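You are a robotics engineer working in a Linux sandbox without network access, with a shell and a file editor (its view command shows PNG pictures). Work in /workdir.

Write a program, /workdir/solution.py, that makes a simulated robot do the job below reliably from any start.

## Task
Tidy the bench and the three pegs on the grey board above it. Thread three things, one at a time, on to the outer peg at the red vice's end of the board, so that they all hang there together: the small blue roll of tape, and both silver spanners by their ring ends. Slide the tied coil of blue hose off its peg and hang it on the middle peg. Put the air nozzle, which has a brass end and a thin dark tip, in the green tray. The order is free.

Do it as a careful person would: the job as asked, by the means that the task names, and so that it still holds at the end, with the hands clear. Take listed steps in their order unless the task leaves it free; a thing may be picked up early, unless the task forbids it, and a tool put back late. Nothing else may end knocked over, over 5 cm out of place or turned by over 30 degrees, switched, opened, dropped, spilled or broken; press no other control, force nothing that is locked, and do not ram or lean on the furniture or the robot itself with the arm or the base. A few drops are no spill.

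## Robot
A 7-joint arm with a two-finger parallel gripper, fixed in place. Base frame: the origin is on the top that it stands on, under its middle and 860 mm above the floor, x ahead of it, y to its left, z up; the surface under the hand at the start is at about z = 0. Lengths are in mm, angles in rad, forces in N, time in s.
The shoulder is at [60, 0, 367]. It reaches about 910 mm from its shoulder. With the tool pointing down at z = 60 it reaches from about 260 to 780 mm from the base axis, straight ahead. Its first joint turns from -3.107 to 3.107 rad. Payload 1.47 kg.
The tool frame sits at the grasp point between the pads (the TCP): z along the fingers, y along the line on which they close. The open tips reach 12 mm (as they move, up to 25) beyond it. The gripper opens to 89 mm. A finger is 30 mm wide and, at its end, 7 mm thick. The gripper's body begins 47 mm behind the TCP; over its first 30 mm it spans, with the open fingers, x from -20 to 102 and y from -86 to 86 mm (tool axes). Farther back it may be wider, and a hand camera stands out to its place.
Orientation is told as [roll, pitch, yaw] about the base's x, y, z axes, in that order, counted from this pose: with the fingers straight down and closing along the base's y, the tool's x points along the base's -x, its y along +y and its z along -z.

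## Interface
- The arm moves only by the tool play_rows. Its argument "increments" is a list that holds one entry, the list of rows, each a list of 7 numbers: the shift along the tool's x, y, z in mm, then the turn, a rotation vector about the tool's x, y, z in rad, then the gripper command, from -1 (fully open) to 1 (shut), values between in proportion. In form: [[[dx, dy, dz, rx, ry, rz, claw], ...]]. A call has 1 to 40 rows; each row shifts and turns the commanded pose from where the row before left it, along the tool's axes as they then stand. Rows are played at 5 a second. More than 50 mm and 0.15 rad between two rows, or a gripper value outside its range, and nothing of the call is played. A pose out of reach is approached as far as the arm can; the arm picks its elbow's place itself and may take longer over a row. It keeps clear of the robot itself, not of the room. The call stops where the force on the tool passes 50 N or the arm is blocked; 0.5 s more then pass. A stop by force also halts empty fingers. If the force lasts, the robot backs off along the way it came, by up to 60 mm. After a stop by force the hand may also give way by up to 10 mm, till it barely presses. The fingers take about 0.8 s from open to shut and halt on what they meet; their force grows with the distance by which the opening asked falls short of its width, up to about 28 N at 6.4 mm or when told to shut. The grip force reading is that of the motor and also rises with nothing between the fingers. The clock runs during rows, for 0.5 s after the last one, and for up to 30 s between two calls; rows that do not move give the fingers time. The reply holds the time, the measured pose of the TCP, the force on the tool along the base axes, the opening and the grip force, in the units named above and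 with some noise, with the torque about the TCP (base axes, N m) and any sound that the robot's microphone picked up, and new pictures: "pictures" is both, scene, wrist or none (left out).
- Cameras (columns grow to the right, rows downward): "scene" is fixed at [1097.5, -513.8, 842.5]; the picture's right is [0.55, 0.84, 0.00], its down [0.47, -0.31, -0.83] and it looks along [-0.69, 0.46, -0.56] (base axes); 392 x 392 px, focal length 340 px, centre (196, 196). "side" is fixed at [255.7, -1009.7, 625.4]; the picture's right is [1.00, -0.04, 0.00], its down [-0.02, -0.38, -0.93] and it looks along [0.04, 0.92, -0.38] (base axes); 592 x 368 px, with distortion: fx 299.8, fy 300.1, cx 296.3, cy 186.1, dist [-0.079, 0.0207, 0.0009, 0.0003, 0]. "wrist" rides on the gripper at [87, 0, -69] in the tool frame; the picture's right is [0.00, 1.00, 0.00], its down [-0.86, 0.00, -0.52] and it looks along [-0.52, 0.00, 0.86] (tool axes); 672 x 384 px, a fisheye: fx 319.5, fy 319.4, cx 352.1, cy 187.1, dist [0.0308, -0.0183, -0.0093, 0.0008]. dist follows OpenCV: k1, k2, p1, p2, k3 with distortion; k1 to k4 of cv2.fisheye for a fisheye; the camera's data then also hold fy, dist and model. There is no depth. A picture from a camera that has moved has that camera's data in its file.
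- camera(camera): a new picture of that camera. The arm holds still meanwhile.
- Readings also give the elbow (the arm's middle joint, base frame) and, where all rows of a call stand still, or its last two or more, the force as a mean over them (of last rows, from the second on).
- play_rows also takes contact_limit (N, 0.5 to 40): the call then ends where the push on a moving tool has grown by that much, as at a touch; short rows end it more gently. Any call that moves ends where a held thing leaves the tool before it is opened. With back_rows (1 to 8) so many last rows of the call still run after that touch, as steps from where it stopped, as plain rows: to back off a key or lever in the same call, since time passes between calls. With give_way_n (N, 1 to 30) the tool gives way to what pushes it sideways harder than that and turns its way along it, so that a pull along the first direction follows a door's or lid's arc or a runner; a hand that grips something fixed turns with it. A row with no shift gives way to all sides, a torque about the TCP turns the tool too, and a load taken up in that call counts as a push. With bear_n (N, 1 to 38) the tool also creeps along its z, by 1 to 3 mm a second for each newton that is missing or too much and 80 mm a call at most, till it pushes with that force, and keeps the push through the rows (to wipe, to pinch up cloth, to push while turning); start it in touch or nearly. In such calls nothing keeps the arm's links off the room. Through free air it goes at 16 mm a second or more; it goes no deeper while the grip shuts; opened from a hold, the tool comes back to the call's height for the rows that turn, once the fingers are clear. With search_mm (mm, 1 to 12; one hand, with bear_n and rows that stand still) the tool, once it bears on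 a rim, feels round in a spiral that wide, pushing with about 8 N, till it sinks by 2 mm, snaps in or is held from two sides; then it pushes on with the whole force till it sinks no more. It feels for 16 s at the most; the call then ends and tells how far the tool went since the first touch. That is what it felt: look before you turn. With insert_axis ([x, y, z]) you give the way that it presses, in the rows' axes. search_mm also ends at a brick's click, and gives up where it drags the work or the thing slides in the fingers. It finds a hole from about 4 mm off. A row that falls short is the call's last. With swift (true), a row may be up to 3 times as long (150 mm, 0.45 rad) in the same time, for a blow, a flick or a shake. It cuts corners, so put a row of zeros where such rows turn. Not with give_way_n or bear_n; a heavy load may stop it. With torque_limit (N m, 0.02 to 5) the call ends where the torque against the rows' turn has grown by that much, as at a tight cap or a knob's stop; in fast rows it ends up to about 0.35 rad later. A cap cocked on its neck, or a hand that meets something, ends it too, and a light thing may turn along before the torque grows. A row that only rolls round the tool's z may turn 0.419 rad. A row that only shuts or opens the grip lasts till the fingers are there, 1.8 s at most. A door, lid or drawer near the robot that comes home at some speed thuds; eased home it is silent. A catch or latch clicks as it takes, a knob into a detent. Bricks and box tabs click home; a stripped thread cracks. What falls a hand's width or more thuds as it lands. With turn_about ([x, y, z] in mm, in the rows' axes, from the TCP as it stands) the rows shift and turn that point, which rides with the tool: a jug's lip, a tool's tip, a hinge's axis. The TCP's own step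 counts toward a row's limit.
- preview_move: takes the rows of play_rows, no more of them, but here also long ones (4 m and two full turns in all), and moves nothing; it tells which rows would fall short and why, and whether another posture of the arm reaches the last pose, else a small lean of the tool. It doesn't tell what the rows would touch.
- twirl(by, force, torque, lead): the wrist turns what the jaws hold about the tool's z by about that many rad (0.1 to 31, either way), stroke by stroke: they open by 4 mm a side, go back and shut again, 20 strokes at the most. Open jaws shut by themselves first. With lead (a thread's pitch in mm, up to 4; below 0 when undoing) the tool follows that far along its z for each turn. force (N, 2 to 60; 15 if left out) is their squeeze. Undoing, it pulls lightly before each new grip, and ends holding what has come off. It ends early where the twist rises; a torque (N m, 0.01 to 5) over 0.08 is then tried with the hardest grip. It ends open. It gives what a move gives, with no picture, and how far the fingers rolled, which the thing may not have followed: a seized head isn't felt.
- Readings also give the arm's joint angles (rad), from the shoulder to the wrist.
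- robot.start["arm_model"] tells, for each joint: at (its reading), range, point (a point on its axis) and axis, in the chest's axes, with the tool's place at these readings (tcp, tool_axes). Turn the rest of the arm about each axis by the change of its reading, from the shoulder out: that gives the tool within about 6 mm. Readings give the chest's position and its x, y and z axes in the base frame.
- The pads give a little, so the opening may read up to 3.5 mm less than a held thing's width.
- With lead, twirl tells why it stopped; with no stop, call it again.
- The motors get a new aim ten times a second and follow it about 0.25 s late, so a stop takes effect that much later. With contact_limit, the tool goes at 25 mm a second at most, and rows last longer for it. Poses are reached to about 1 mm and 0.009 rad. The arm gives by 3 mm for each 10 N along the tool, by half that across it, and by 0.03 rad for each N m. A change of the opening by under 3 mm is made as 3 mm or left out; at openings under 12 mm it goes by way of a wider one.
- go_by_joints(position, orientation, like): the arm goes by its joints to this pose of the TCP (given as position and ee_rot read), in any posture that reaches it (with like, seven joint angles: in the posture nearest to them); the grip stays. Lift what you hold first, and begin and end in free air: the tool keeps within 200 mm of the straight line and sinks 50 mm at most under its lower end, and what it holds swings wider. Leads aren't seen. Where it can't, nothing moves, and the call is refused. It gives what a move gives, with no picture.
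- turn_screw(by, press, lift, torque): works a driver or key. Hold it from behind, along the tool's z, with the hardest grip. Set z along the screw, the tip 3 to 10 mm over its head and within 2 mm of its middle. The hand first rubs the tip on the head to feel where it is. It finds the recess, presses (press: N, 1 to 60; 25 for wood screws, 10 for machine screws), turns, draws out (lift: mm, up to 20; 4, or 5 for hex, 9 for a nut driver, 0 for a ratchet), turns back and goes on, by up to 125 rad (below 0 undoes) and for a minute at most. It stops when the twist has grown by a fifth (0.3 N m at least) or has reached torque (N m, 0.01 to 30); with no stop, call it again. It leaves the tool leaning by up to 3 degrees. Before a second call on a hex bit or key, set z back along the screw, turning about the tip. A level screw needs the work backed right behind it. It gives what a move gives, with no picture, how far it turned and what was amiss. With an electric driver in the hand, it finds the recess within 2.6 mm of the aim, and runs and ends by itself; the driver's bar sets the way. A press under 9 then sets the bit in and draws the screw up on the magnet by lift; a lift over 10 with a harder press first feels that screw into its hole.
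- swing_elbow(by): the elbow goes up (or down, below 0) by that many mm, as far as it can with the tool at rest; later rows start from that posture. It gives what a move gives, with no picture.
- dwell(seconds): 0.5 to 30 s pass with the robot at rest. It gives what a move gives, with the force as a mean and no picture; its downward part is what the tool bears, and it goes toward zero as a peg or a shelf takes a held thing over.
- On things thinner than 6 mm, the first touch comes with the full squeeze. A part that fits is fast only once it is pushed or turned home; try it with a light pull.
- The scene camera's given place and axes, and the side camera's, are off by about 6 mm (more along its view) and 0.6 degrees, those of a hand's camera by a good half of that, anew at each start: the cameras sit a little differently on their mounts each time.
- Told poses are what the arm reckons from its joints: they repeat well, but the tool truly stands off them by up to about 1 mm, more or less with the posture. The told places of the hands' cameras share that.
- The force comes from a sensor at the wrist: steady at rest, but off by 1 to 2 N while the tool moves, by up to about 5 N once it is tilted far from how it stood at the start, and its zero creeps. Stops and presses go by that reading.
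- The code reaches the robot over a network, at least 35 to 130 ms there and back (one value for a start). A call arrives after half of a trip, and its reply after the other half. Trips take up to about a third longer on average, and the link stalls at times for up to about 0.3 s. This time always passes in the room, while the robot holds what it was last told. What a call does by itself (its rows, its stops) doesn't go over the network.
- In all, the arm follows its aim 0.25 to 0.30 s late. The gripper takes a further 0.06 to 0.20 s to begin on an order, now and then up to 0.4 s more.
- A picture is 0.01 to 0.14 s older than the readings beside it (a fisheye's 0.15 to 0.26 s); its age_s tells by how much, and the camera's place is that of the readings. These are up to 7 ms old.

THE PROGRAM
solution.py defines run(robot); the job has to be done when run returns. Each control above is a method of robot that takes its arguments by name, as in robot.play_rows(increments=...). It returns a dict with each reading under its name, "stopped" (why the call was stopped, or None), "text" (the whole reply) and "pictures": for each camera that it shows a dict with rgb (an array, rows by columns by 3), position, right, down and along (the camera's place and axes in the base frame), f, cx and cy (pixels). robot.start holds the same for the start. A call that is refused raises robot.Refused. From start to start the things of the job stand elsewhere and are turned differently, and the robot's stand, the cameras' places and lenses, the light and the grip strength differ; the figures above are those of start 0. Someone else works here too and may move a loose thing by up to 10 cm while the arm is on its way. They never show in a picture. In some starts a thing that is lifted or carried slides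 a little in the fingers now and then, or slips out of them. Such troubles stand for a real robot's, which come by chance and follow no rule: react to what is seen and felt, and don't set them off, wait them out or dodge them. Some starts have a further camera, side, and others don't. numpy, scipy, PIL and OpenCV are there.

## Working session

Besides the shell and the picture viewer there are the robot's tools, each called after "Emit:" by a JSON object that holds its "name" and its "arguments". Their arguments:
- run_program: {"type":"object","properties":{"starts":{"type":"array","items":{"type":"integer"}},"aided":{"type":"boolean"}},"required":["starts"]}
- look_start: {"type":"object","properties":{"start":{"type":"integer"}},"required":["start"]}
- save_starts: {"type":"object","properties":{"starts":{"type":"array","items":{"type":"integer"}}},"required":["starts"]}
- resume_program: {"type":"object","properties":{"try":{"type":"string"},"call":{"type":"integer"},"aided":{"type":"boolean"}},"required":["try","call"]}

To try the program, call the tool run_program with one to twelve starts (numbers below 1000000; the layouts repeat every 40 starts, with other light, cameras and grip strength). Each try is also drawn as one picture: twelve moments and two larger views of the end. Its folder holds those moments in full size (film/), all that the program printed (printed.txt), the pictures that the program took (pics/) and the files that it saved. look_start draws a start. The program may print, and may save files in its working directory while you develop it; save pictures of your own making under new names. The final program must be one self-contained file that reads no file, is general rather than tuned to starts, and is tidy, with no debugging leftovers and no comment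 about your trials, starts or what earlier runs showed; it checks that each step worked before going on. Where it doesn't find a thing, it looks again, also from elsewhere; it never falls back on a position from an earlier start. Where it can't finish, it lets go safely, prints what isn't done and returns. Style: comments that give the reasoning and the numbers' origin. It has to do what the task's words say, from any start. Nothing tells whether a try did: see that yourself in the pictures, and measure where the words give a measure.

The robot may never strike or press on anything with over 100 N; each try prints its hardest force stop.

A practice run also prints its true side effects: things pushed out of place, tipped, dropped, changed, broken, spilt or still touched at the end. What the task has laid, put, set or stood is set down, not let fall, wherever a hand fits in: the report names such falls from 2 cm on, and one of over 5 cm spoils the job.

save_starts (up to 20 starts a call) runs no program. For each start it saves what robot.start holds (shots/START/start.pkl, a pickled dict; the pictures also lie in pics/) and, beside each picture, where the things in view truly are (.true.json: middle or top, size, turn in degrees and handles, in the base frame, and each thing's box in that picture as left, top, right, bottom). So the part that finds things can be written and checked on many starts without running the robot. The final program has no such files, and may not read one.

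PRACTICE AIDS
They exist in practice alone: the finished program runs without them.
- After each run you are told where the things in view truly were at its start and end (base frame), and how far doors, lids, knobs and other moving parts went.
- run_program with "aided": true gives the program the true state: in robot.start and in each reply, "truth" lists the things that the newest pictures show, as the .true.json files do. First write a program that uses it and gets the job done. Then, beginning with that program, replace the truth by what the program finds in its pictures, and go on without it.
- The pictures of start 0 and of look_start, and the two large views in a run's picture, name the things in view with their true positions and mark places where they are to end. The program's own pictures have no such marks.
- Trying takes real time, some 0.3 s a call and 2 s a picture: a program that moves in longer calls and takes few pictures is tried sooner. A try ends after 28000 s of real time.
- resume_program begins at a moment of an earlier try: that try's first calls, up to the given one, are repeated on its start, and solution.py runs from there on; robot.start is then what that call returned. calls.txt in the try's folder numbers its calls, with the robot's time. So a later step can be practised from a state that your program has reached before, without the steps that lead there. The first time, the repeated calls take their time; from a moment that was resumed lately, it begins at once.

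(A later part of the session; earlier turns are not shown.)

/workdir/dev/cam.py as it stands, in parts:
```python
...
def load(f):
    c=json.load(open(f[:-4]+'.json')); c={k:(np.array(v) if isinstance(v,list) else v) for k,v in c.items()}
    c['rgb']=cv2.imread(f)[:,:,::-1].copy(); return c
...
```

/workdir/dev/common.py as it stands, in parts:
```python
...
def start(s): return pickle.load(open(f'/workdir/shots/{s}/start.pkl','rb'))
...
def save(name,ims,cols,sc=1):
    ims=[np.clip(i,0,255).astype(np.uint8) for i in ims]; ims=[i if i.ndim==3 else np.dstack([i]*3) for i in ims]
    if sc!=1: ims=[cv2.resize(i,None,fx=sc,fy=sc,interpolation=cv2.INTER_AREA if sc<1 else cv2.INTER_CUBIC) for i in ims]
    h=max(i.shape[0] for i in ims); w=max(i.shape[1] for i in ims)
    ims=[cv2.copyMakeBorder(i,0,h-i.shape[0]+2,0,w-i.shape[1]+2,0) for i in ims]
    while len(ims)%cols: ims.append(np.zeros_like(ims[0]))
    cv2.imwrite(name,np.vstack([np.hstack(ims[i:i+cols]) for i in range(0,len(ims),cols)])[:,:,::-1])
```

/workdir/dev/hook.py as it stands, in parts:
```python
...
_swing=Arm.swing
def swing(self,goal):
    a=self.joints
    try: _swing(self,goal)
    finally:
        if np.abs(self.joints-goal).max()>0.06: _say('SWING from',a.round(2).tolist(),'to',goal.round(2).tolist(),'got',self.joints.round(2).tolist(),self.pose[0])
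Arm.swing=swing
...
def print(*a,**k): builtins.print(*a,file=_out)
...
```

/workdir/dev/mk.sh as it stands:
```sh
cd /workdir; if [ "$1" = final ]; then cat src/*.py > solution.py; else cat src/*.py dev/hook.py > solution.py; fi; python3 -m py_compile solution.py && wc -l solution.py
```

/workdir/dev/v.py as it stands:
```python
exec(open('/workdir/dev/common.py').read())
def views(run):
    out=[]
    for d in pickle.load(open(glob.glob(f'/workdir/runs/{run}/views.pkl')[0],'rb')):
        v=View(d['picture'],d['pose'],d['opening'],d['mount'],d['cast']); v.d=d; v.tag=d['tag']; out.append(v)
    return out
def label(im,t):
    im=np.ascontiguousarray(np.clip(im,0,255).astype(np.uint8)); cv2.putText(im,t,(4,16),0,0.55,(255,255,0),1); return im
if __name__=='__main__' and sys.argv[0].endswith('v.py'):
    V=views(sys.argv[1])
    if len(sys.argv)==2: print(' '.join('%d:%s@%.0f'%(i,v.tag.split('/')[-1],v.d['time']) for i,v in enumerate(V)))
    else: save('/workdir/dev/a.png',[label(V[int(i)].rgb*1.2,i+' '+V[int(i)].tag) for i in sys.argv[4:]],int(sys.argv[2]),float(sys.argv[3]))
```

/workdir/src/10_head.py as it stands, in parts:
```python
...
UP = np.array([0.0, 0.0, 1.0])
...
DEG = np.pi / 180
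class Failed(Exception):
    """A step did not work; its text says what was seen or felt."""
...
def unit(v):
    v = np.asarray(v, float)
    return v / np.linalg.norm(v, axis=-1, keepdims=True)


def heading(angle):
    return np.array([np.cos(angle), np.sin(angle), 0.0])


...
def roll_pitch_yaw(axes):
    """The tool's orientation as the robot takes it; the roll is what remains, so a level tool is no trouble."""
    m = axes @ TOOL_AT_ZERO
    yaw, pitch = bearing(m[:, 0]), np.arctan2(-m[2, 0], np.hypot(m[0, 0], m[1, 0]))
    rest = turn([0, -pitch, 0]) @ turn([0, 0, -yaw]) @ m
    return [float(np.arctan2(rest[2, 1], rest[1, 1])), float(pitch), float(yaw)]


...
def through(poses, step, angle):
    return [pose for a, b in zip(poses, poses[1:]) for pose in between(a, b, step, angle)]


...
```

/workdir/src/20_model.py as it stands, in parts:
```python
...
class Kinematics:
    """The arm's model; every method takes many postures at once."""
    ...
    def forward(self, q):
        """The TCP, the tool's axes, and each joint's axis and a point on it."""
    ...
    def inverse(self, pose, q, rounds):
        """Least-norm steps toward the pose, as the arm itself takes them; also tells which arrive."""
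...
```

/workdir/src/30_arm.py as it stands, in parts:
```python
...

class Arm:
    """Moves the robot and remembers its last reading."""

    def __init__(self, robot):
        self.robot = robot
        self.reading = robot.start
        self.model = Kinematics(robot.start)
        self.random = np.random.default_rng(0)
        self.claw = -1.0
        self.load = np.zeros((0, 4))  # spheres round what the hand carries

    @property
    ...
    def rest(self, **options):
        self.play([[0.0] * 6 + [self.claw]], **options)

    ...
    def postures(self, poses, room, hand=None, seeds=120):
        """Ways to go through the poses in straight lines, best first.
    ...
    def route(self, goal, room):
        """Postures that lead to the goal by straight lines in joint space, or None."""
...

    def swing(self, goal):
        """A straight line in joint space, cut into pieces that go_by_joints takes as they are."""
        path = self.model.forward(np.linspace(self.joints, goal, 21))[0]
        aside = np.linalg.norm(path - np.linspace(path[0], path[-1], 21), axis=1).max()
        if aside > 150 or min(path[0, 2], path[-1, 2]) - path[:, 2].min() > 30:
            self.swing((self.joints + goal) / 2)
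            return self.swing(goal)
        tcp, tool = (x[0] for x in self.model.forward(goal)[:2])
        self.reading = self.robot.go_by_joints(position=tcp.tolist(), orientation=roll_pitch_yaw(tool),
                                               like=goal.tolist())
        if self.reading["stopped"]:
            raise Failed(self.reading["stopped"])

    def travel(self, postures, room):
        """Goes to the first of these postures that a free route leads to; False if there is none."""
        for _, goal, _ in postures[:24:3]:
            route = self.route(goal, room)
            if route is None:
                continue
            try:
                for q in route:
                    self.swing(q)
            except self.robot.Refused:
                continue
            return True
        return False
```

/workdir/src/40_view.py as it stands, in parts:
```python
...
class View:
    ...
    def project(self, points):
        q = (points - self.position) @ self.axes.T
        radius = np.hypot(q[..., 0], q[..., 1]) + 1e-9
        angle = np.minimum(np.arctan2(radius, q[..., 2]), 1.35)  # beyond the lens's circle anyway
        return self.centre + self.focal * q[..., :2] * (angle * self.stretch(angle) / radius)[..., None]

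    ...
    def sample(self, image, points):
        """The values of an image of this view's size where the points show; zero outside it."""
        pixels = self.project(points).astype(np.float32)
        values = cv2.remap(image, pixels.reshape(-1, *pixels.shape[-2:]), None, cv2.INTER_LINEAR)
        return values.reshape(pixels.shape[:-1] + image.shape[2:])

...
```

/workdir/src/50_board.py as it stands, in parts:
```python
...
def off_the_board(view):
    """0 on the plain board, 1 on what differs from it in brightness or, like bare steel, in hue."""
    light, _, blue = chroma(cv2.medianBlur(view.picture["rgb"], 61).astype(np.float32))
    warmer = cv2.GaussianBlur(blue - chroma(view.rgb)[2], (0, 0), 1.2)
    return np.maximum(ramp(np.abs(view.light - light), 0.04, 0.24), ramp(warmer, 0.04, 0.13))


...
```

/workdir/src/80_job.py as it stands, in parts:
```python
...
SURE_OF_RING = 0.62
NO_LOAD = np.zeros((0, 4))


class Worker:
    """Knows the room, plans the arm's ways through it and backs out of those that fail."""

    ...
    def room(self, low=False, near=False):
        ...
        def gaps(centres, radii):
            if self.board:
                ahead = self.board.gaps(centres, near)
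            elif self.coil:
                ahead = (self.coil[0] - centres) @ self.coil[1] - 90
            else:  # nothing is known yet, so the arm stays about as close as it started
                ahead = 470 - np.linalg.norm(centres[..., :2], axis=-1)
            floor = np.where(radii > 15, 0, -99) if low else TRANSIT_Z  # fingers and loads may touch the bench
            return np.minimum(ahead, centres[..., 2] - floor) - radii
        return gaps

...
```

```bash
cd /workdir; cat > dev/t.py <<'E'
exec(open('/workdir/dev/common.py').read())
o=pickle.load(open('runs/011_start34/exp.pkl','rb'))
m=Kinematics(start(34)); t0=0
m.low-=0.06; m.high+=0.06; m.low[3]=-0.05
for here,R,p0,poses,got,p1,st,text,t in o:
    q=here[None]; jerk=0; slack=9
    for pose in through([p0]+poses,25,0.075):
        b=q; q,ok=m.inverse(pose,q,3); jerk=max(jerk,np.abs(q-b).max()); slack=min(slack,np.minimum(q-m.low,m.high-q).min())
    print('n%3d t%5.1f len %.1f plan-got %.2f sim-got %.2f jerk %.2f slack %.2f off %.0f'%(len(poses),t-t0,np.abs(R[-1]-here).max(),np.abs(R[-1]-got).max(),np.abs(q[0]-got).max(),jerk,slack,np.linalg.norm(p1[0]-poses[-1][0])),st and st[:90] or '', *( [q[0],got] if np.abs(q[0]-got).max()>0.15 else [])); t0=t
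E
python3 dev/t.py
```

```text
n 26 t  6.2 len 3.5 plan-got 2.68 sim-got 0.06 jerk 0.07 slack 0.64 off 1 
n 48 t 11.8 len 2.5 plan-got 2.46 sim-got 0.04 jerk 0.06 slack 0.63 off 3 
n 21 t  5.7 len 2.2 plan-got 0.02 sim-got 0.03 jerk 0.13 slack 0.40 off 2 
n 23 t  6.0 len 2.0 plan-got 0.24 sim-got 0.32 jerk 0.21 slack 0.34 off 2  [-2.09  0.55 -1.17  2.35  0.73 -0.71  0.2 ] [-2.33  0.39 -0.85  2.31  0.82 -0.82 -0.03]
n 26 t  5.8 len 2.6 plan-got 0.03 sim-got 0.09 jerk 0.05 slack 0.52 off 2 
n 42 t 10.1 len 2.1 plan-got 0.34 sim-got 0.28 jerk 0.05 slack 0.67 off 3  [-0.89 -0.77  0.88  2.49  0.67  1.18 -1.17] [-0.62 -0.61  0.68  2.52  0.47  1.06 -1.  ]
n 17 t  5.3 len 0.8 plan-got 0.06 sim-got 0.10 jerk 0.03 slack 0.66 off 2 
n 16 t  4.1 len 0.8 plan-got 0.09 sim-got 0.08 jerk 0.02 slack 0.97 off 3 
n 15 t  3.7 len 1.7 plan-got 0.01 sim-got 0.08 jerk 0.08 slack 0.61 off 1 
n 53 t 11.9 len 3.8 plan-got 0.19 sim-got 0.07 jerk 0.05 slack 0.71 off 2 
n 53 t 12.2 len 2.6 plan-got 0.30 sim-got 0.05 jerk 0.05 slack 0.25 off 4 
n 17 t  4.4 len 1.7 plan-got 0.06 sim-got 0.12 jerk 0.05 slack 0.29 off 3 
n  8 t  2.3 len 0.9 plan-got 0.32 sim-got 0.01 jerk 0.06 slack 0.29 off 1 
n  8 t  2.5 len 1.8 plan-got 1.78 sim-got 0.06 jerk 0.26 slack 0.26 off 1 
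n 59 t 14.6 len 3.0 plan-got 1.03 sim-got 0.07 jerk 0.11 slack 0.00 off 1 
n 48 t 11.1 len 3.3 plan-got 0.68 sim-got 0.19 jerk 0.05 slack 0.11 off 1  [ 1.15 -0.28 -0.99  2.09  1.93 -1.54 -0.02] [ 0.95 -0.22 -0.85  2.09  1.98 -1.48 -0.05]
n 31 t  7.4 len 3.5 plan-got 0.22 sim-got 3.66 jerk 0.51 slack 0.00 off 1  [ 1.38 -0.74 -1.16  0.57  1.91 -1.66 -2.97] [-0.45 -0.32 -0.62  1.53 -0.28  2.   -0.45]
n 10 t  3.5 len 1.9 plan-got 0.37 sim-got 0.01 jerk 0.13 slack 0.56 off 1 
n 16 t  4.3 len 2.2 plan-got 0.41 sim-got 0.01 jerk 0.08 slack 0.57 off 1 
n 33 t  8.2 len 2.5 plan-got 0.13 sim-got 2.98 jerk 0.33 slack 0.00 off 2  [-3.05  0.7   1.06  1.98 -3.05  0.66  3.05] [-1.29  1.73 -1.67  1.98 -0.08 -1.18  2.31]
n 62 t 14.1 len 5.1 plan-got 0.70 sim-got 1.27 jerk 0.08 slack 0.00 off 1  [ 0.78  2.06 -1.72  3.08 -1.21 -0.83 -3.05] [ 0.94  1.32 -1.74  2.88 -2.48  0.01 -2.1 ]
n 51 t 11.7 len 2.5 plan-got 1.16 sim-got 0.03 jerk 0.19 slack 0.30 off 2 
n 37 t  8.2 len 3.6 plan-got 1.09 sim-got 0.03 jerk 0.05 slack 0.94 off 2 
n 45 t 11.4 len 3.2 plan-got 1.85 sim-got 0.44 jerk 0.23 slack 0.00 off 27  [ 2.82  0.41 -2.93  3.16 -1.16 -1.37  0.31] [ 2.39  0.44 -2.53  3.15 -1.13 -1.48  0.41]
n 54 t 12.8 len 3.3 plan-got 0.15 sim-got 0.44 jerk 0.05 slack 0.00 off 1  [ 0.97  0.52 -3.05  2.88  2.06 -0.94 -0.96] [ 0.53  0.57 -2.71  2.85  2.23 -0.76 -1.15]
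n 34 t  7.5 len 3.7 plan-got 2.65 sim-got 0.08 jerk 0.08 slack 0.00 off 2 
n 36 t  8.1 len 3.1 plan-got 0.66 sim-got 0.35 jerk 0.07 slack 0.03 off 2  [ 0.19  0.23 -2.94  1.93  0.19  1.3  -1.18] [-0.16  0.25 -2.64  1.92  0.27  1.33 -1.24]
n 21 t  6.4 len 2.4 plan-got 0.15 sim-got 1.42 jerk 0.08 slack 0.00 off 2  [-0.72  0.09 -3.05  2.3   2.44  0.93 -3.05] [-2.14  0.66 -1.8   2.37  2.62  1.29 -2.59]
n 19 t  4.4 len 2.0 plan-got 0.41 sim-got 0.01 jerk 0.06 slack 0.49 off 0 
n 17 t  4.1 len 2.0 plan-got 0.47 sim-got 0.02 jerk 0.06 slack 0.57 off 1 
n 17 t  4.6 len 3.0 plan-got 1.63 sim-got 0.25 jerk 0.11 slack 0.00 off 1  [-0.66  2.06 -1.94  2.68  1.16  0.99 -0.08] [-0.54  1.81 -1.9   2.72  0.95  0.75  0.05]
n 50 t 12.6 len 2.5 plan-got 2.60 sim-got 0.03 jerk 0.04 slack 0.29 off 5 
n 27 t  6.1 len 1.3 plan-got 0.45 sim-got 0.01 jerk 0.02 slack 0.39 off 1 
n 23 t  5.3 len 3.2 plan-got 0.78 sim-got 0.01 jerk 0.12 slack 0.45 off 2 
n 64 t 14.4 len 3.2 plan-got 0.20 sim-got 0.13 jerk 0.04 slack 0.24 off 2 
n  9 t  2.5 len 1.1 plan-got 0.05 sim-got 0.39 jerk 0.10 slack 0.00 off 1  [ 1.71 -0.84 -0.75  2.57  3.05 -0.44 -2.24] [ 1.84 -0.94 -0.72  2.59  2.72 -0.46 -1.84]
n 51 t 10.9 len 3.5 plan-got 4.08 sim-got 1.71 jerk 0.53 slack 0.00 off 308  [ 2.69  0.93  1.77  0.75  1.89 -1.66 -0.76] [ 3.    0.3   0.64  0.45  2.22 -1.08 -2.47]
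n 42 t  9.9 len 3.1 plan-got 0.10 sim-got 0.28 jerk 0.15 slack 0.00 off 1  [ 2.56 -0.54  0.86  1.8   0.36  1.85  0.11] [ 2.28 -0.74  0.92  1.78  0.52  1.95 -0.08]
n 30 t  7.4 len 2.5 plan-got 0.33 sim-got 2.02 jerk 0.69 slack 0.00 off 3  [ 3.05 -1.14  0.39  3.08  2.21 -0.58 -1.69] [ 2.66 -0.17  2.41  2.39  0.21 -0.56 -0.15]
n 35 t  7.7 len 1.8 plan-got 1.56 sim-got 0.11 jerk 0.05 slack 0.43 off 2 
n 15 t  4.5 len 1.3 plan-got 0.48 sim-got 0.02 jerk 0.06 slack 0.72 off 1 
n 17 t  4.1 len 1.8 plan-got 0.03 sim-got 0.03 jerk 0.08 slack 0.68 off 1 
n 10 t  3.5 len 1.9 plan-got 0.14 sim-got 0.03 jerk 0.10 slack 0.67 off 1 
n 18 t  6.6 len 2.8 plan-got 0.03 sim-got 0.38 jerk 0.16 slack 0.04 off 1  [ 0.86 -0.39  3.02  2.15 -0.3  -1.13  0.61] [ 1.17 -0.44  2.64  2.13 -0.31 -1.16  0.78]
n  9 t  2.8 len 1.5 plan-got 0.34 sim-got 0.03 jerk 0.12 slack 0.10 off 0 
n 24 t  6.1 len 3.3 plan-got 0.01 sim-got 0.39 jerk 0.21 slack 0.08 off 1  [1.14 0.13 2.97 1.46 0.11 1.71 1.76] [1.52 0.14 2.64 1.46 0.06 1.71 1.8 ]
n 21 t  5.6 len 2.1 plan-got 0.05 sim-got 0.02 jerk 0.08 slack 0.33 off 1 
n 15 t  3.9 len 1.4 plan-got 0.23 sim-got 0.10 jerk 0.05 slack 0.41 off 2 
n 37 t  9.8 len 4.1 plan-got 0.40 sim-got 1.25 jerk 0.08 slack 0.60 off 1  [ 1.54  0.96  1.87  2.06 -0.02  1.78 -1.8 ] [ 2.33 -0.1   0.62  2.02  0.5   2.01 -2.62]
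n 15 t  4.4 len 0.9 plan-got 0.31 sim-got 0.03 jerk 0.05 slack 0.45 off 2 
```

```bash
cd /workdir; cat > dev/t.py <<'E'
exec(open('/workdir/dev/common.py').read())
o=pickle.load(open('runs/010_start34/exp.pkl','rb'))
m=Kinematics(start(34))
o=[(np.array(a),np.array(b),np.array(c),'',0,0) for a,b,c in [([1.57, -0.5, -0.76, 1.44, -0.38, 2.05, -2.45],[1.58, -0.81, -0.4, 2.14, 0.65, 0.63, -2.01],[0.52, -0.19, -0.02, 1.57, -1.83, -1.29, 0.76]),([0.52, -0.19, -0.02, 1.57, -1.83, -1.29, 0.76],[1.05, -0.66, -0.03, 2.2, -0.07, -1.04, -0.41],[0.52, -0.19, -0.02, 1.57, -1.83, -1.29, 0.76]),([-0.53, -0.03, 0.07, 2.4, -1.51, -1.22, 0.79],[-0.1, 0.22, 0.2, 2.59, -0.37, -1.24, 0.08],[-0.83, 0.39, 0.93, 2.46, -1.0, -1.1, 0.02])]]+o
def null(q):
    tcp,tool,axes,points=m.forward(q)
    J=np.concatenate([np.cross(axes, tcp - points) / 300, axes], 2).transpose(1, 0, 2)[0].T
    return np.linalg.svd(J)[2][-1]
A=[];b=[];rest=[]
for h,g,r,t,a,c in o:
    n=null(g)
    ok=np.abs(g-r).max()<0.3
    row=np.concatenate([n,[-n@g,n@(h-g)]])
    if ok: A.append(row); b.append(n@(r-g))
    else: rest.append((row,'REF' if np.abs(h-r).max()<0.01 else 'ALT'))
A=np.array(A);b=np.array(b)
x=np.linalg.lstsq(A,b,rcond=None)[0]; print(x,x[:7]/x[7],np.std(b),np.std(A@x-b))
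v=sorted([(abs(r@x),'.') for r in A]+[(abs(r@x),s[0]) for r,s in rest]); print(''.join(s for _,s in v))
E
python3 dev/t.py
```

```text
[ 0.02  0.11  0.03  0.2   0.03  0.17 -0.07  0.06  0.03] [ 0.32  1.82  0.45  3.26  0.45  2.76 -1.13] 0.1401103609538879 0.08463767640689239
A........R.R....A......A.....A....R...........R...R.....RA.............R..RR.......R..........R......A..R........
```

```bash
cd /workdir; python3 - <<'E'
exec(open('/workdir/dev/common.py').read())
o=pickle.load(open('runs/010_start34/exp.pkl','rb'))
cases=[([1.57, -0.5, -0.76, 1.44, -0.38, 2.05, -2.45],[1.58, -0.81, -0.4, 2.14, 0.65, 0.63, -2.01]),([0.52, -0.19, -0.02, 1.57, -1.83, -1.29, 0.76],[1.05, -0.66, -0.03, 2.2, -0.07, -1.04, -0.41]),([-1.53, -0.03, 0.07, 2.4, -1.51, -1.22, 0.79],[-1.1, 0.22, 0.2, 2.59, -0.37, -1.24, 0.08])]
cases+=[(h.round(3).tolist(),g.round(3).tolist()) for h,g,r,t,a,c in o if np.abs(g-r).max()>0.3 and c>25 and np.abs(g).max()<2.9]
print(len(cases))
open('dev/exp3.py','w').write('''
CASES=%r
def run(robot):
    arm=Arm(robot); m=arm.model
    into=heading(45.4*DEG)
    def room(c,r): return np.minimum(560-c@into, c[...,2]-250)-r
    def step(goal):
        tcp,tool=(x[0] for x in m.forward(goal)[:2])
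        try: arm.reading=robot.go_by_joints(position=tcp.tolist(),orientation=roll_pitch_yaw(tool),like=goal.tolist())
        except robot.Refused as e: return 'R'
        return '%%.2f'%%np.abs(arm.joints-goal).max()
    def small(goal,d):
        a=arm.joints
        return [step(q) for q in np.linspace(a,goal,int(np.abs(goal-a).max()/d)+2)[1:]]
    for a,b in CASES:
        a,b=np.array(a),np.array(b)
        for k in range(3):
            if np.abs(arm.joints-a).max()>0.1:
                for q in arm.route(a,room) or []: small(q,0.8)
        print('at %%.2f'%%np.abs(arm.joints-a).max(),' '.join(small(b,0.2)))
'''%cases)
E
cat src/10_head.py src/20_model.py src/30_arm.py src/40_view.py dev/exp3.py > solution.py
```

```text
8
```

Emit:
{"name": "run_program", "arguments": {"starts": [34]}}

```text
start 34: the program ran to its end; ended at 100 s after 79 calls; force stops 0; side effects: none; picture: runs/012_start34/film.png
truly, at the start (base frame, mm): insulating tape middle [327.0, -131.0, 10.0], turned -149.0 degrees; right peg top [672.0, 149.0, 463.0], turned -45.0 degrees; spanner middle [169.0, 77.0, 4.0], turned 158.0 degrees; spanner middle [428.0, -109.0, 4.0], turned -45.0 degrees; tied hose coil middle [447.0, 377.0, 405.0], turned -45.0 degrees; middle peg top [559.0, 262.0, 463.0], turned -45.0 degrees; brass air nozzle middle [542.0, 213.0, 7.0], turned 150.0 degrees; green pass tray middle [260.0, -372.0, 15.0], turned 87.0 degrees
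truly, at the end (base frame, mm): insulating tape middle [327.0, -131.0, 10.0], turned -149.0 degrees; right peg top [672.0, 149.0, 463.0], turned -45.0 degrees; spanner middle [169.0, 77.0, 4.0], turned 158.0 degrees; spanner middle [428.0, -109.0, 4.0], turned -45.0 degrees; tied hose coil middle [447.0, 377.0, 405.0], turned -45.0 degrees; middle peg top [559.0, 262.0, 463.0], turned -45.0 degrees; brass air nozzle middle [542.0, 213.0, 7.0], turned 150.0 degrees; green pass tray middle [260.0, -372.0, 15.0], turned 87.0 degrees
at 0.00 0.01 0.01 0.02 0.01 0.01 0.00 0.01 0.00
at 0.02 0.01 0.03 0.01 0.04 0.01 0.02 0.02 0.03 0.03
at 0.15 0.01 0.01 0.02 0.02 0.04 0.06
at 0.01 0.02 0.05 0.04 0.02
at 0.04 0.06 0.11 0.16 0.21 0.02
at 0.14 0.07 0.10 0.10 0.05 0.01 0.01 0.03
at 0.05 0.06 0.05 0.03 0.02 0.02 0.02
at 0.01 0.04 0.09 0.08 0.07
```

```bash
cd /workdir; python3 - <<'E'
import re
p='src/30_arm.py'; s=open(p).read()
i=s.index('    def swing(self, goal):')
s=s[:i]+'''    def swing(self, goal):
        """Goes along a straight line in joint space; False if the arm refuses or strays from it.

        Over a long step go_by_joints may choose another posture and sweep wide, so the steps are short.
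        """
        for q in np.linspace(self.joints, goal, int(np.abs(goal - self.joints).max() / 0.35) + 2)[1:]:
            tcp, tool = (x[0] for x in self.model.forward(q)[:2])
            try:
                self.reading = self.robot.go_by_joints(position=tcp.tolist(), orientation=roll_pitch_yaw(tool),
                                                       like=q.tolist())
            except self.robot.Refused:
                return False
            if self.reading["stopped"]:
                if self.opening > 3:  # nothing has slipped out, so something stood in the way
                    self.bumps.append(tcp)
                raise Failed(self.reading["stopped"])
            if np.abs(self.joints - q).max() > 0.4:
                return False
        return True

    def travel(self, postures, room):
        """Goes to the first of these postures that a free route leads to; False if there is none."""
        for _, goal, _ in postures[:24:3]:
            route = self.route(goal, room)
            if route and all(self.swing(q) for q in route):
                return True
        return False
'''
s=s.replace('''        self.load = np.zeros((0, 4))  # spheres round what the hand carries
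''','''        self.load = NO_LOAD   # spheres round what the hand carries
        self.bumps = []       # where the tool was bound for when it met something in what seemed free air
''').replace('''class Arm:
''','''NO_LOAD = np.zeros((0, 4))


class Arm:
''')
open(p,'w').write(s)
p='src/80_job.py'; s=open(p).read()
s=s.replace('NO_LOAD = np.zeros((0, 4))\n','')
s=s.replace('''            return np.minimum(ahead, centres[..., 2] - floor) - radii
''','''            bumps = [np.linalg.norm(centres - bump, axis=-1) - 20 for bump in self.arm.bumps]
            return np.minimum.reduce([ahead, centres[..., 2] - floor, *bumps]) - radii
''')
open(p,'w').write(s)
p='dev/hook.py'; s=open(p).read()
s=s.replace('''    try: _swing(self,goal)
    finally:
        if np.abs(self.joints-goal).max()>0.06:''','''    try: return _swing(self,goal)
    finally:
        if np.abs(self.joints-goal).max()>0.25:''')
open(p,'w').write(s)
E
grep -nE "^[0-9]+ [0-9]" runs/00[78]*/log.txt; python3 dev/v.py 008_start33;  python3 dev/v.py 008_start27; cut -c1-200 runs/008_start33/log.txt | sed -n 20,140p
```

```text
runs/008_start17/log.txt:118:35 0.0
runs/008_start17/log.txt:188:28 0.9583333134651184
runs/008_start27/log.txt:44:5 0.0
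runs/008_start27/log.txt:60:19 0.0
runs/008_start27/log.txt:74:15 0.9575371742248535
runs/008_start33/log.txt:93:37 0.0
runs/008_start33/log.txt:115:36 0.9579091668128967
runs/008_start34/log.txt:71:26 0.020793898031115532
runs/008_start34/log.txt:95:29 0.003965447656810284
runs/008_start34/log.txt:109:26 0.9589623808860779
0:find_board@1 1:find_board@9 2:find_board@12 3:find_board@15 4:find_board@18 5:measure_peg@22 6:measure_peg@24 7:measure_peg@28 8:measure_peg@31 9:measure_peg@34 10:look_at_coil@41 11:look_at_coil@43 12:move_coil@66 13:look_at_coil@80 14:look_at_coil@82 15:survey@88 16:survey@94 17:survey@100 18:survey@107 19:survey@113 20:survey@119 21:spot@128 22:spot@139 23:pick@152 24:spot@160 25:spot@170 26:tidy_nozzle@171 27:nozzle_in_tray@185 28:spot@197 29:spot@211 30:pick@224 31:thread@235 32:spot@256 33:spot@269 34:pick@281 35:thread@296 36:thread@312 37:spot@363 38:spot@376 39:pick@388 40:thread@397 41:hang@426 42:pick@430 43:survey@436 44:survey@442 45:survey@449 46:survey@455 47:survey@462 48:survey@469 49:survey@477 50:survey@485 51:survey@502 52:survey@517 53:survey@522 54:survey@529 55:survey@539 56:survey@546 57:survey@553 58:survey@564 59:survey@571 60:survey@576 61:survey@582 62:survey@590 63:survey@595 64:survey@605 65:survey@612 66:survey@618 67:survey@624 68:survey@638 69:survey@643 70:survey@651 71:survey@658 72:survey@663 73:survey@670 74:spot@683 75:spot@694 76:pick@707 77:thread@714 78:hang@741
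0:find_board@1 1:find_board@6 2:find_board@9 3:measure_peg@12 4:measure_peg@15 5:measure_peg@18 6:measure_peg@22 7:measure_peg@30 8:look_at_coil@38 9:look_at_coil@42 10:move_coil@65 11:look_at_coil@79 12:look_at_coil@82 13:survey@91 14:survey@101 15:survey@106 16:survey@111 17:survey@117 18:survey@127 19:survey@137 20:survey@142 21:survey@150 22:survey@156 23:spot@169 24:spot@182 25:pick@194 26:spot@214 27:spot@225 28:tidy_nozzle@226 29:nozzle_in_tray@260 30:spot@274 31:spot@287 32:pick@300 33:thread@311 34:hang@337 35:spot@348 36:spot@361 37:pick@374 38:thread@382 39:hang@408 40:spot@418 41:spot@430 42:pick@442 43:thread@451 44:hang@477
 155.3   pick(nozzle ) = True 
 158.1   begin() = Way(0.0 end=[573.5 -30.2  29.3] z=[   0.   -0. -100.] n=3) 
 159.8   spot(tray [572.7 -28.2   0. ]/154 130) = [572.7 -30.8   0. ]/153 
 169.9   spot(tray [572.7 -30.8   0. ]/153 60) = [572.6 -30.1   0. ]/153 
 171.0   grip nozzle True w 13.9 moved [-0.7 -0.2 -0. ] [ 0.  -0.   0.9]
 176.2    stop: stopped in row 7: the force on the tool changed by as much as was aske F [ 0.  -0.2  0. ] at [573.  -33.3  30.4]
 176.2   settle([[573.4 -32.8  29.3]/-70]) = 1.10 
 184.8   nozzle_in_tray() = True cpu4
 184.8  > hang(spanner)
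 184.8   > choose_peg()
 184.8   > pick(spanner )
 196.6    begin() = Way(0.8 end=[269.7  80.5  29.3] z=[ -3. -26. -97.] n=3) 
 197.4    spot(spanner [266.9  60.    0. ]/82 130) = [264.4  59.5   0. ]/81 
 211.0    spot(spanner [264.4  59.5   0. ]/81 60) = [265.1  58.5   0. ]/81 
 217.2     stop: stopped in row 9: the force on the tool changed by as much as was aske F [-0.1 -0.3  0.5] at [268.2  79.   28. ]
 217.2    settle([[268.2  79.   29.3]/81] 1.48) = 0.23 
 223.6    fit_ring() = [0.87 [-12.3  -1.2  33.3]/0] 
 223.6    grip spanner True w 13.3 moved [ 0.2 -1.2 -0.3] [0. 1. 0.]
 227.8   pick(spanner ) = True cpu4
 227.8   > thread(52.50)
 233.8    begin() = Way(0.0 end=[469.7 577.8 406.8] z=[  0.  97. -24.] n=6) 
 234.6    fit_ring() = [0.76 [-11.1  -1.2  33.3]/0] 
 234.6    grip spanner True w 13.3 moved [ 1.2  0.  -0. ] [ 0. -1.  0.]
 242.0    stop: stopped in row 24: the held thing left the tool; the commanded pose is F [-0.5 -0.4  0.3] at [470.1 522.5 412. ]
 242.0   ! thread(52.50) Failed('the spanner has slipped out of the fingers')
 242.0  ! hang(spanner) Failed('the spanner has slipped out of the fingers')
 242.0  > recover()
 247.5  > hang(spanner)
 247.5   > pick(spanner )
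 255.3    begin() = Way(0.0 end=[546.8 151.1  26.2] z=[   0.    0. -100.] n=3) 
 256.2    spot(spanner [560.8 165.4   0. ]/-135 130) = [560.6 162.7   0. ]/-134 
 268.6    spot(spanner [560.6 162.7   0. ]/-134 60) = [560.3 162.6   0. ]/-134 
 274.9     stop: stopped in row 9: the force on the tool changed by as much as was aske F [-0.3 -0.2  0.2] at [546.3 147.7  25. ]
 274.9    settle([[546.4 148.2  26.2]/-134] 1.50) = 0.27 
 281.3    fit_ring() = [0.68 [-19.9  -0.6  25.9]/0] 
 281.3    grip spanner True w 13.3 moved [ 0.1 -0.6 -0.3] [0. 1. 0.]
 285.1   pick(spanner ) = True cpu4
 285.1   > thread(52.50)
 295.4    begin() = Way(0.0 end=[469.1 580.9 406.3] z=[  0. 100.   2.] n=6) 
 296.2    fit_ring() = [0.63 [-24.6  -1.4  14.2]/0] 
 296.2    grip spanner True w 13.3 moved [ -4.8  -0.8 -11.7] [ 0. 26.  0.]
 304.9    stop: stopped in row 31: the force on the tool changed by as much as was ask F [-0.1 -1.5 -0.8] at [469.5 535.2 404. ]
 311.6    fit_ring() = [0.61 [-23.7  -1.8  26.6]/0] 
 311.6    grip spanner False w 13.3 moved [0. 0. 0.] [0. 0. 0.]
 311.6   ! thread(52.50) Failed("the spanner's ring is not to be seen in the hand")
 311.6  ! hang(spanner) Failed("the spanner's ring is not to be seen in the hand")
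 311.6  > recover()
 313.5   > lay_aside()
 317.6    begin() = Way(0.0 end=[449.4 239.5  23.8] z=[  0.  45. -89.] n=3) 
 328.3     stop: stopped in row 5: the force on the tool changed by as much as was aske F [-0.2 -0.4 -0.5] at [449.4 240.4  79.5]
 328.3    ! settle([[449.4 239.5  23.8]/90]) Failed("stopped in row 5: the force on the tool changed by as much as was asked; the commanded pose now lies on the row's line, as far along as the tool go
 328.3   ! lay_aside() Failed("stopped in row 5: the force on the tool changed by as much as was asked; the commanded pose now lies on the row's line, as far along as the tool got")
 328.3  ! recover() Failed("stopped in row 5: the force on the tool changed by as much as was asked; the commanded pose now lies on the row's line, as far along as the tool got")
 328.3  > recover()
 335.6   > lay_aside()
 338.3    begin() = Way(0.0 end=[460.  234.   23.8] z=[ 32.  32. -89.] n=3) 
 351.5     stop: stopped in row 2: the force on the tool changed by as much as was aske F [-0.8 -0.4  0.6] at [459.8 233.6  32.8]
 351.5    settle([[460.  234.   23.8]/45]) = 8.99 
 357.2  > hang(spanner)
 357.2   > pick(spanner )
 362.2    begin() = Way(0.0 end=[462.1 238.1  26.2] z=[   0.    0. -100.] n=3) 
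 363.0    spot(spanner [448. 224.   0.]/45 130) = [450.6 226.6   0. ]/46 
 375.6    spot(spanner [450.6 226.6   0. ]/46 60) = [450.5 225.1   0. ]/46 
 381.8     stop: stopped in row 7: the force on the tool changed by as much as was aske F [-0.2 -0.2  0.2] at [463.9 240.3  24.7]
 381.8    settle([[464.5 239.4  26.2]/46] 1.50) = -0.03 
 388.1    fit_ring() = [0.77 [-22.1  -0.8  24.3]/0] 
 388.1    grip spanner True w 13.3 moved [-2.1 -0.8 -1.9] [0. 5. 0.]
 392.0   pick(spanner ) = True cpu4
 392.0   > thread(52.50)
 396.2    begin() = Way(1.2 end=[457.9 581.  407.8] z=[  2. 100.   9.] n=6) 
 397.1    fit_ring() = [0.66 [-23.9  -1.6  25.8]/0] 
 397.1    grip spanner True w 13.3 moved [-1.8 -0.8  1.5] [ 0. -4.  0.]
 411.8    stop: stopped in row 8: the force on the tool changed by as much as was aske F [-0.5 -1.2  0.9] at [458.9 580.  407.3]
37 0.0
 425.9  > hang(spanner)
 425.9   > pick(spanner )
 430.0    > survey( 0)
 552.9    seen {'spanner': [], 'tape': ['0.87 [374.7  -9.8   0. ]/0'], 'nozzle': ['0.60 [575.5 -25.3   0. ]/110'], 'tray': ['0.83 [572.7 -28.5   0. ]/154']} vice (np.float64(26880.0), array([720.8, 45
 552.9    > survey( 0.38)
 670.2    seen {'spanner': [], 'tape': ['0.87 [375.9 -10.8   0. ]/0'], 'nozzle': ['0.60 [575.5 -25.3   0. ]/110'], 'tray': ['0.83 [572.7 -28.5   0. ]/154']} vice (np.float64(28224.0), array([731.8, 46
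 670.2   ! pick(spanner ) Missing('no spanner is to be seen on the bench')
 670.2  ! hang(spanner) Missing('no spanner is to be seen on the bench')
 670.2  > hang(tape)
 670.2   > pick(tape )
 682.0    begin() = Way(0.0 end=[375.9 -10.8  22.2] z=[   0.    0. -100.] n=3) 
 682.9    spot(tape [375.9 -10.8   0. ]/0 130) = [375.6 -10.5   0. ]/0 
 694.0    spot(tape [375.6 -10.5   0. ]/0 60) = [375.4 -11.4   0. ]/0 
 699.8     stop: stopped in row 8: the force on the tool changed by as much as was aske F [-0.3  0.1  0.6] at [376.1 -11.7  15.3]
 699.8    settle([[375.4 -11.4  22.2]/0] 7.74) = 0.82 
 706.6    grip tape True w 60.0 moved [ 1.  -0.4  0. ] [0. 0. 0.]
 710.1   pick(tape ) = True 
 710.1   > thread(34)
 713.6    begin() = Way(0.0 end=[468.9 571.4 460.3] z=[  0. 100.   0.] n=6) 
 714.5    grip tape False w 60.0 moved [0. 0. 0.] [0. 0. 0.]
 726.0    stop: stopped in row 8: the force on the tool changed by as much as was aske F [-0.5 -0.8  0.7] at [467.9 571.8 456.2]
36 0.9579091668128967
 740.9  END views 79 cpu 168
```

```bash
cd /workdir; python3 dev/v.py 008_start33 3 0.8 34 35 36 39 40 41
```

```text
(no output)
```

View /workdir/dev/a.png

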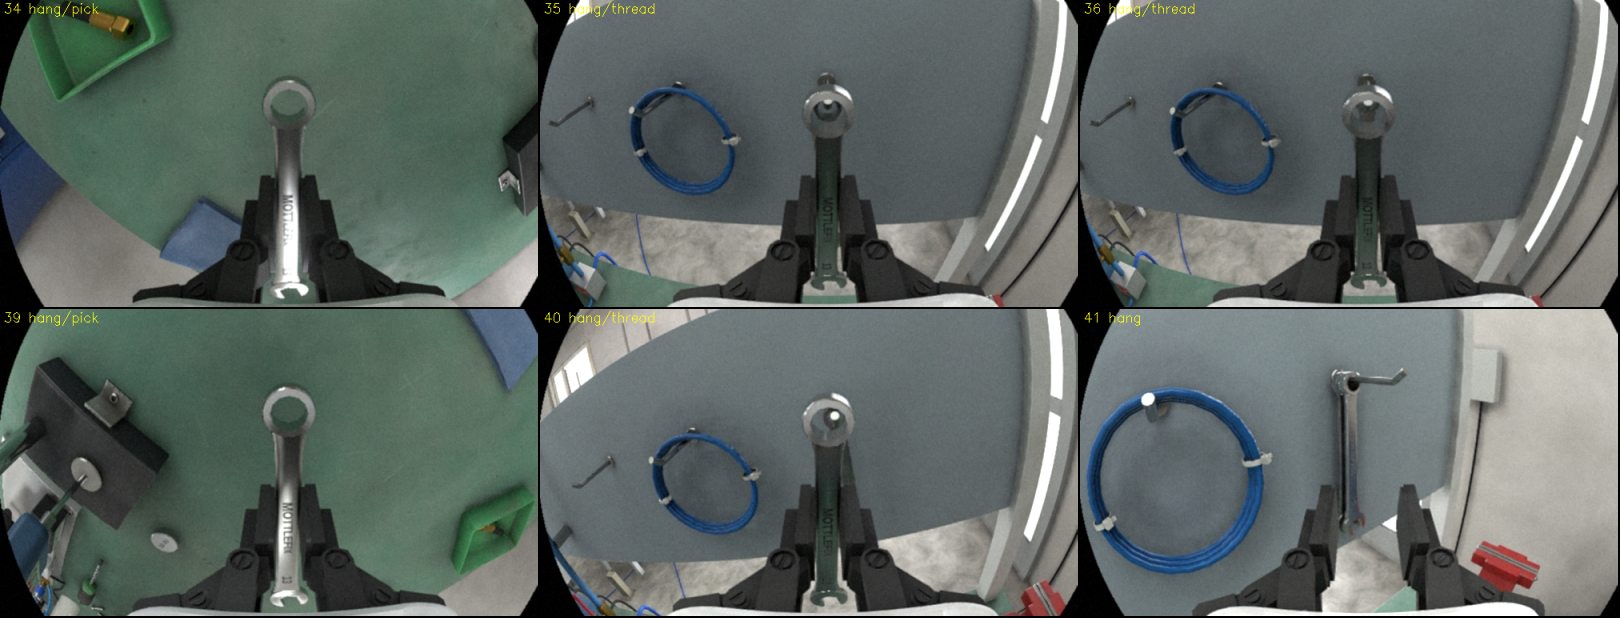

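```bash
cd /workdir; cat > dev/t.py <<'E'
exec(open('/workdir/dev/v.py').read())
ims=[]
for r in ('008_start27','008_start34','008_start17','008_start33'):
    for v in views(r):
        if v.tag=='hang':
            b=v.d['board'][0][2]; c=v.project(b+30*v.d['board'][1]-UP*80).astype(int)
            crop=lambda im: cv2.getRectSubPix(im.astype(np.float32),(150,260),(float(c[0]),float(c[1])))
            ims+= [label(crop(v.rgb)*1.3,r[-2:]), crop(off_the_board(v))*255]
save('dev/a.png',ims,10,1.2)
E
python3 dev/t.py
```

```text
(no output)
```

View /workdir/dev/a.png

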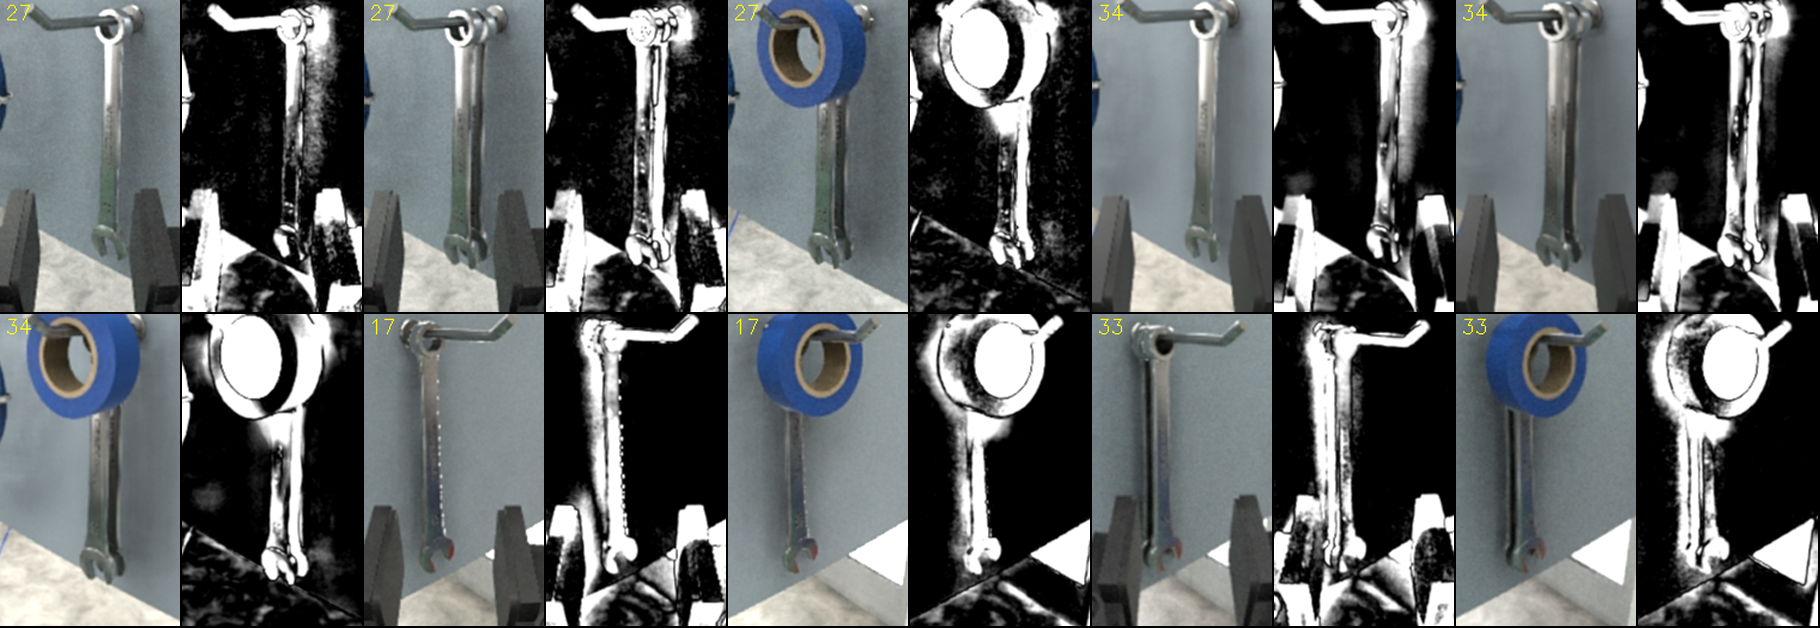

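```bash
cd /workdir; cat > dev/t.py <<'E'
exec(open('/workdir/dev/v.py').read())
def prof(view,bend,into):
    middle=bend+into*ROD_LENGTH/2
    side=unit(np.cross(middle-view.position,UP))
    steps,drops=np.arange(-45.0,45.1,0.5),np.arange(58.0,112,1.5)
    im=view.sample(cv2.GaussianBlur(np.log(view.rgb+12),(0,0),0.7),middle+steps[:,None]*side-drops[:,None,None]*UP)
    im=ndimage.uniform_filter1d(im,5,axis=0)
    e=np.linalg.norm(im[:,3:]-im[:,:-3],axis=-1).mean(0)
    return steps[1:-2],e
ims=[]
for r in ('008_start27','008_start34','008_start17','008_start33'):
    for v in views(r):
        if v.tag=='hang':
            s,e=prof(v,v.d['board'][0][2],v.d['board'][1])
            im=np.zeros((200,len(s)*2,3),np.uint8)
            cv2.polylines(im,[np.column_stack([np.arange(len(s))*2,199-e*250]).astype(np.int32)],False,(255,255,255))
            for t in (0.1,0.2): cv2.line(im,(0,int(199-t*250)),(999,int(199-t*250)),(255,0,0))
            ims.append(label(im,r[-2:]))
            print(r,[np.ptp(s[e>t]) if (e>t).any() else 0 for t in (0.08,0.1,0.12,0.15)],np.median(e))
save('dev/a.png',ims,5,1)
E
python3 dev/t.py
```

```text
008_start27 [np.float64(39.0), np.float64(14.0), np.float64(13.5), np.float64(13.5)] 0.025222357
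008_start27 [np.float64(22.5), np.float64(22.0), np.float64(21.5), np.float64(21.5)] 0.028111681
008_start27 [np.float64(21.5), np.float64(21.5), np.float64(21.5), np.float64(20.5)] 0.020481102
008_start34 [np.float64(14.0), np.float64(14.0), np.float64(14.0), np.float64(13.0)] 0.02108087
008_start34 [np.float64(22.0), np.float64(21.5), np.float64(20.0), np.float64(19.5)] 0.017296925
008_start34 [np.float64(22.0), np.float64(21.5), np.float64(21.0), np.float64(20.5)] 0.014678211
008_start17 [np.float64(21.0), np.float64(20.0), np.float64(12.5), np.float64(11.5)] 0.024520695
008_start17 [np.float64(17.5), np.float64(12.5), np.float64(12.0), np.float64(11.5)] 0.024060078
008_start33 [np.float64(81.5), np.float64(80.0), np.float64(24.0), np.float64(21.0)] 0.03877707
008_start33 [np.float64(26.5), np.float64(25.0), np.float64(24.5), np.float64(23.0)] 0.035416782
```

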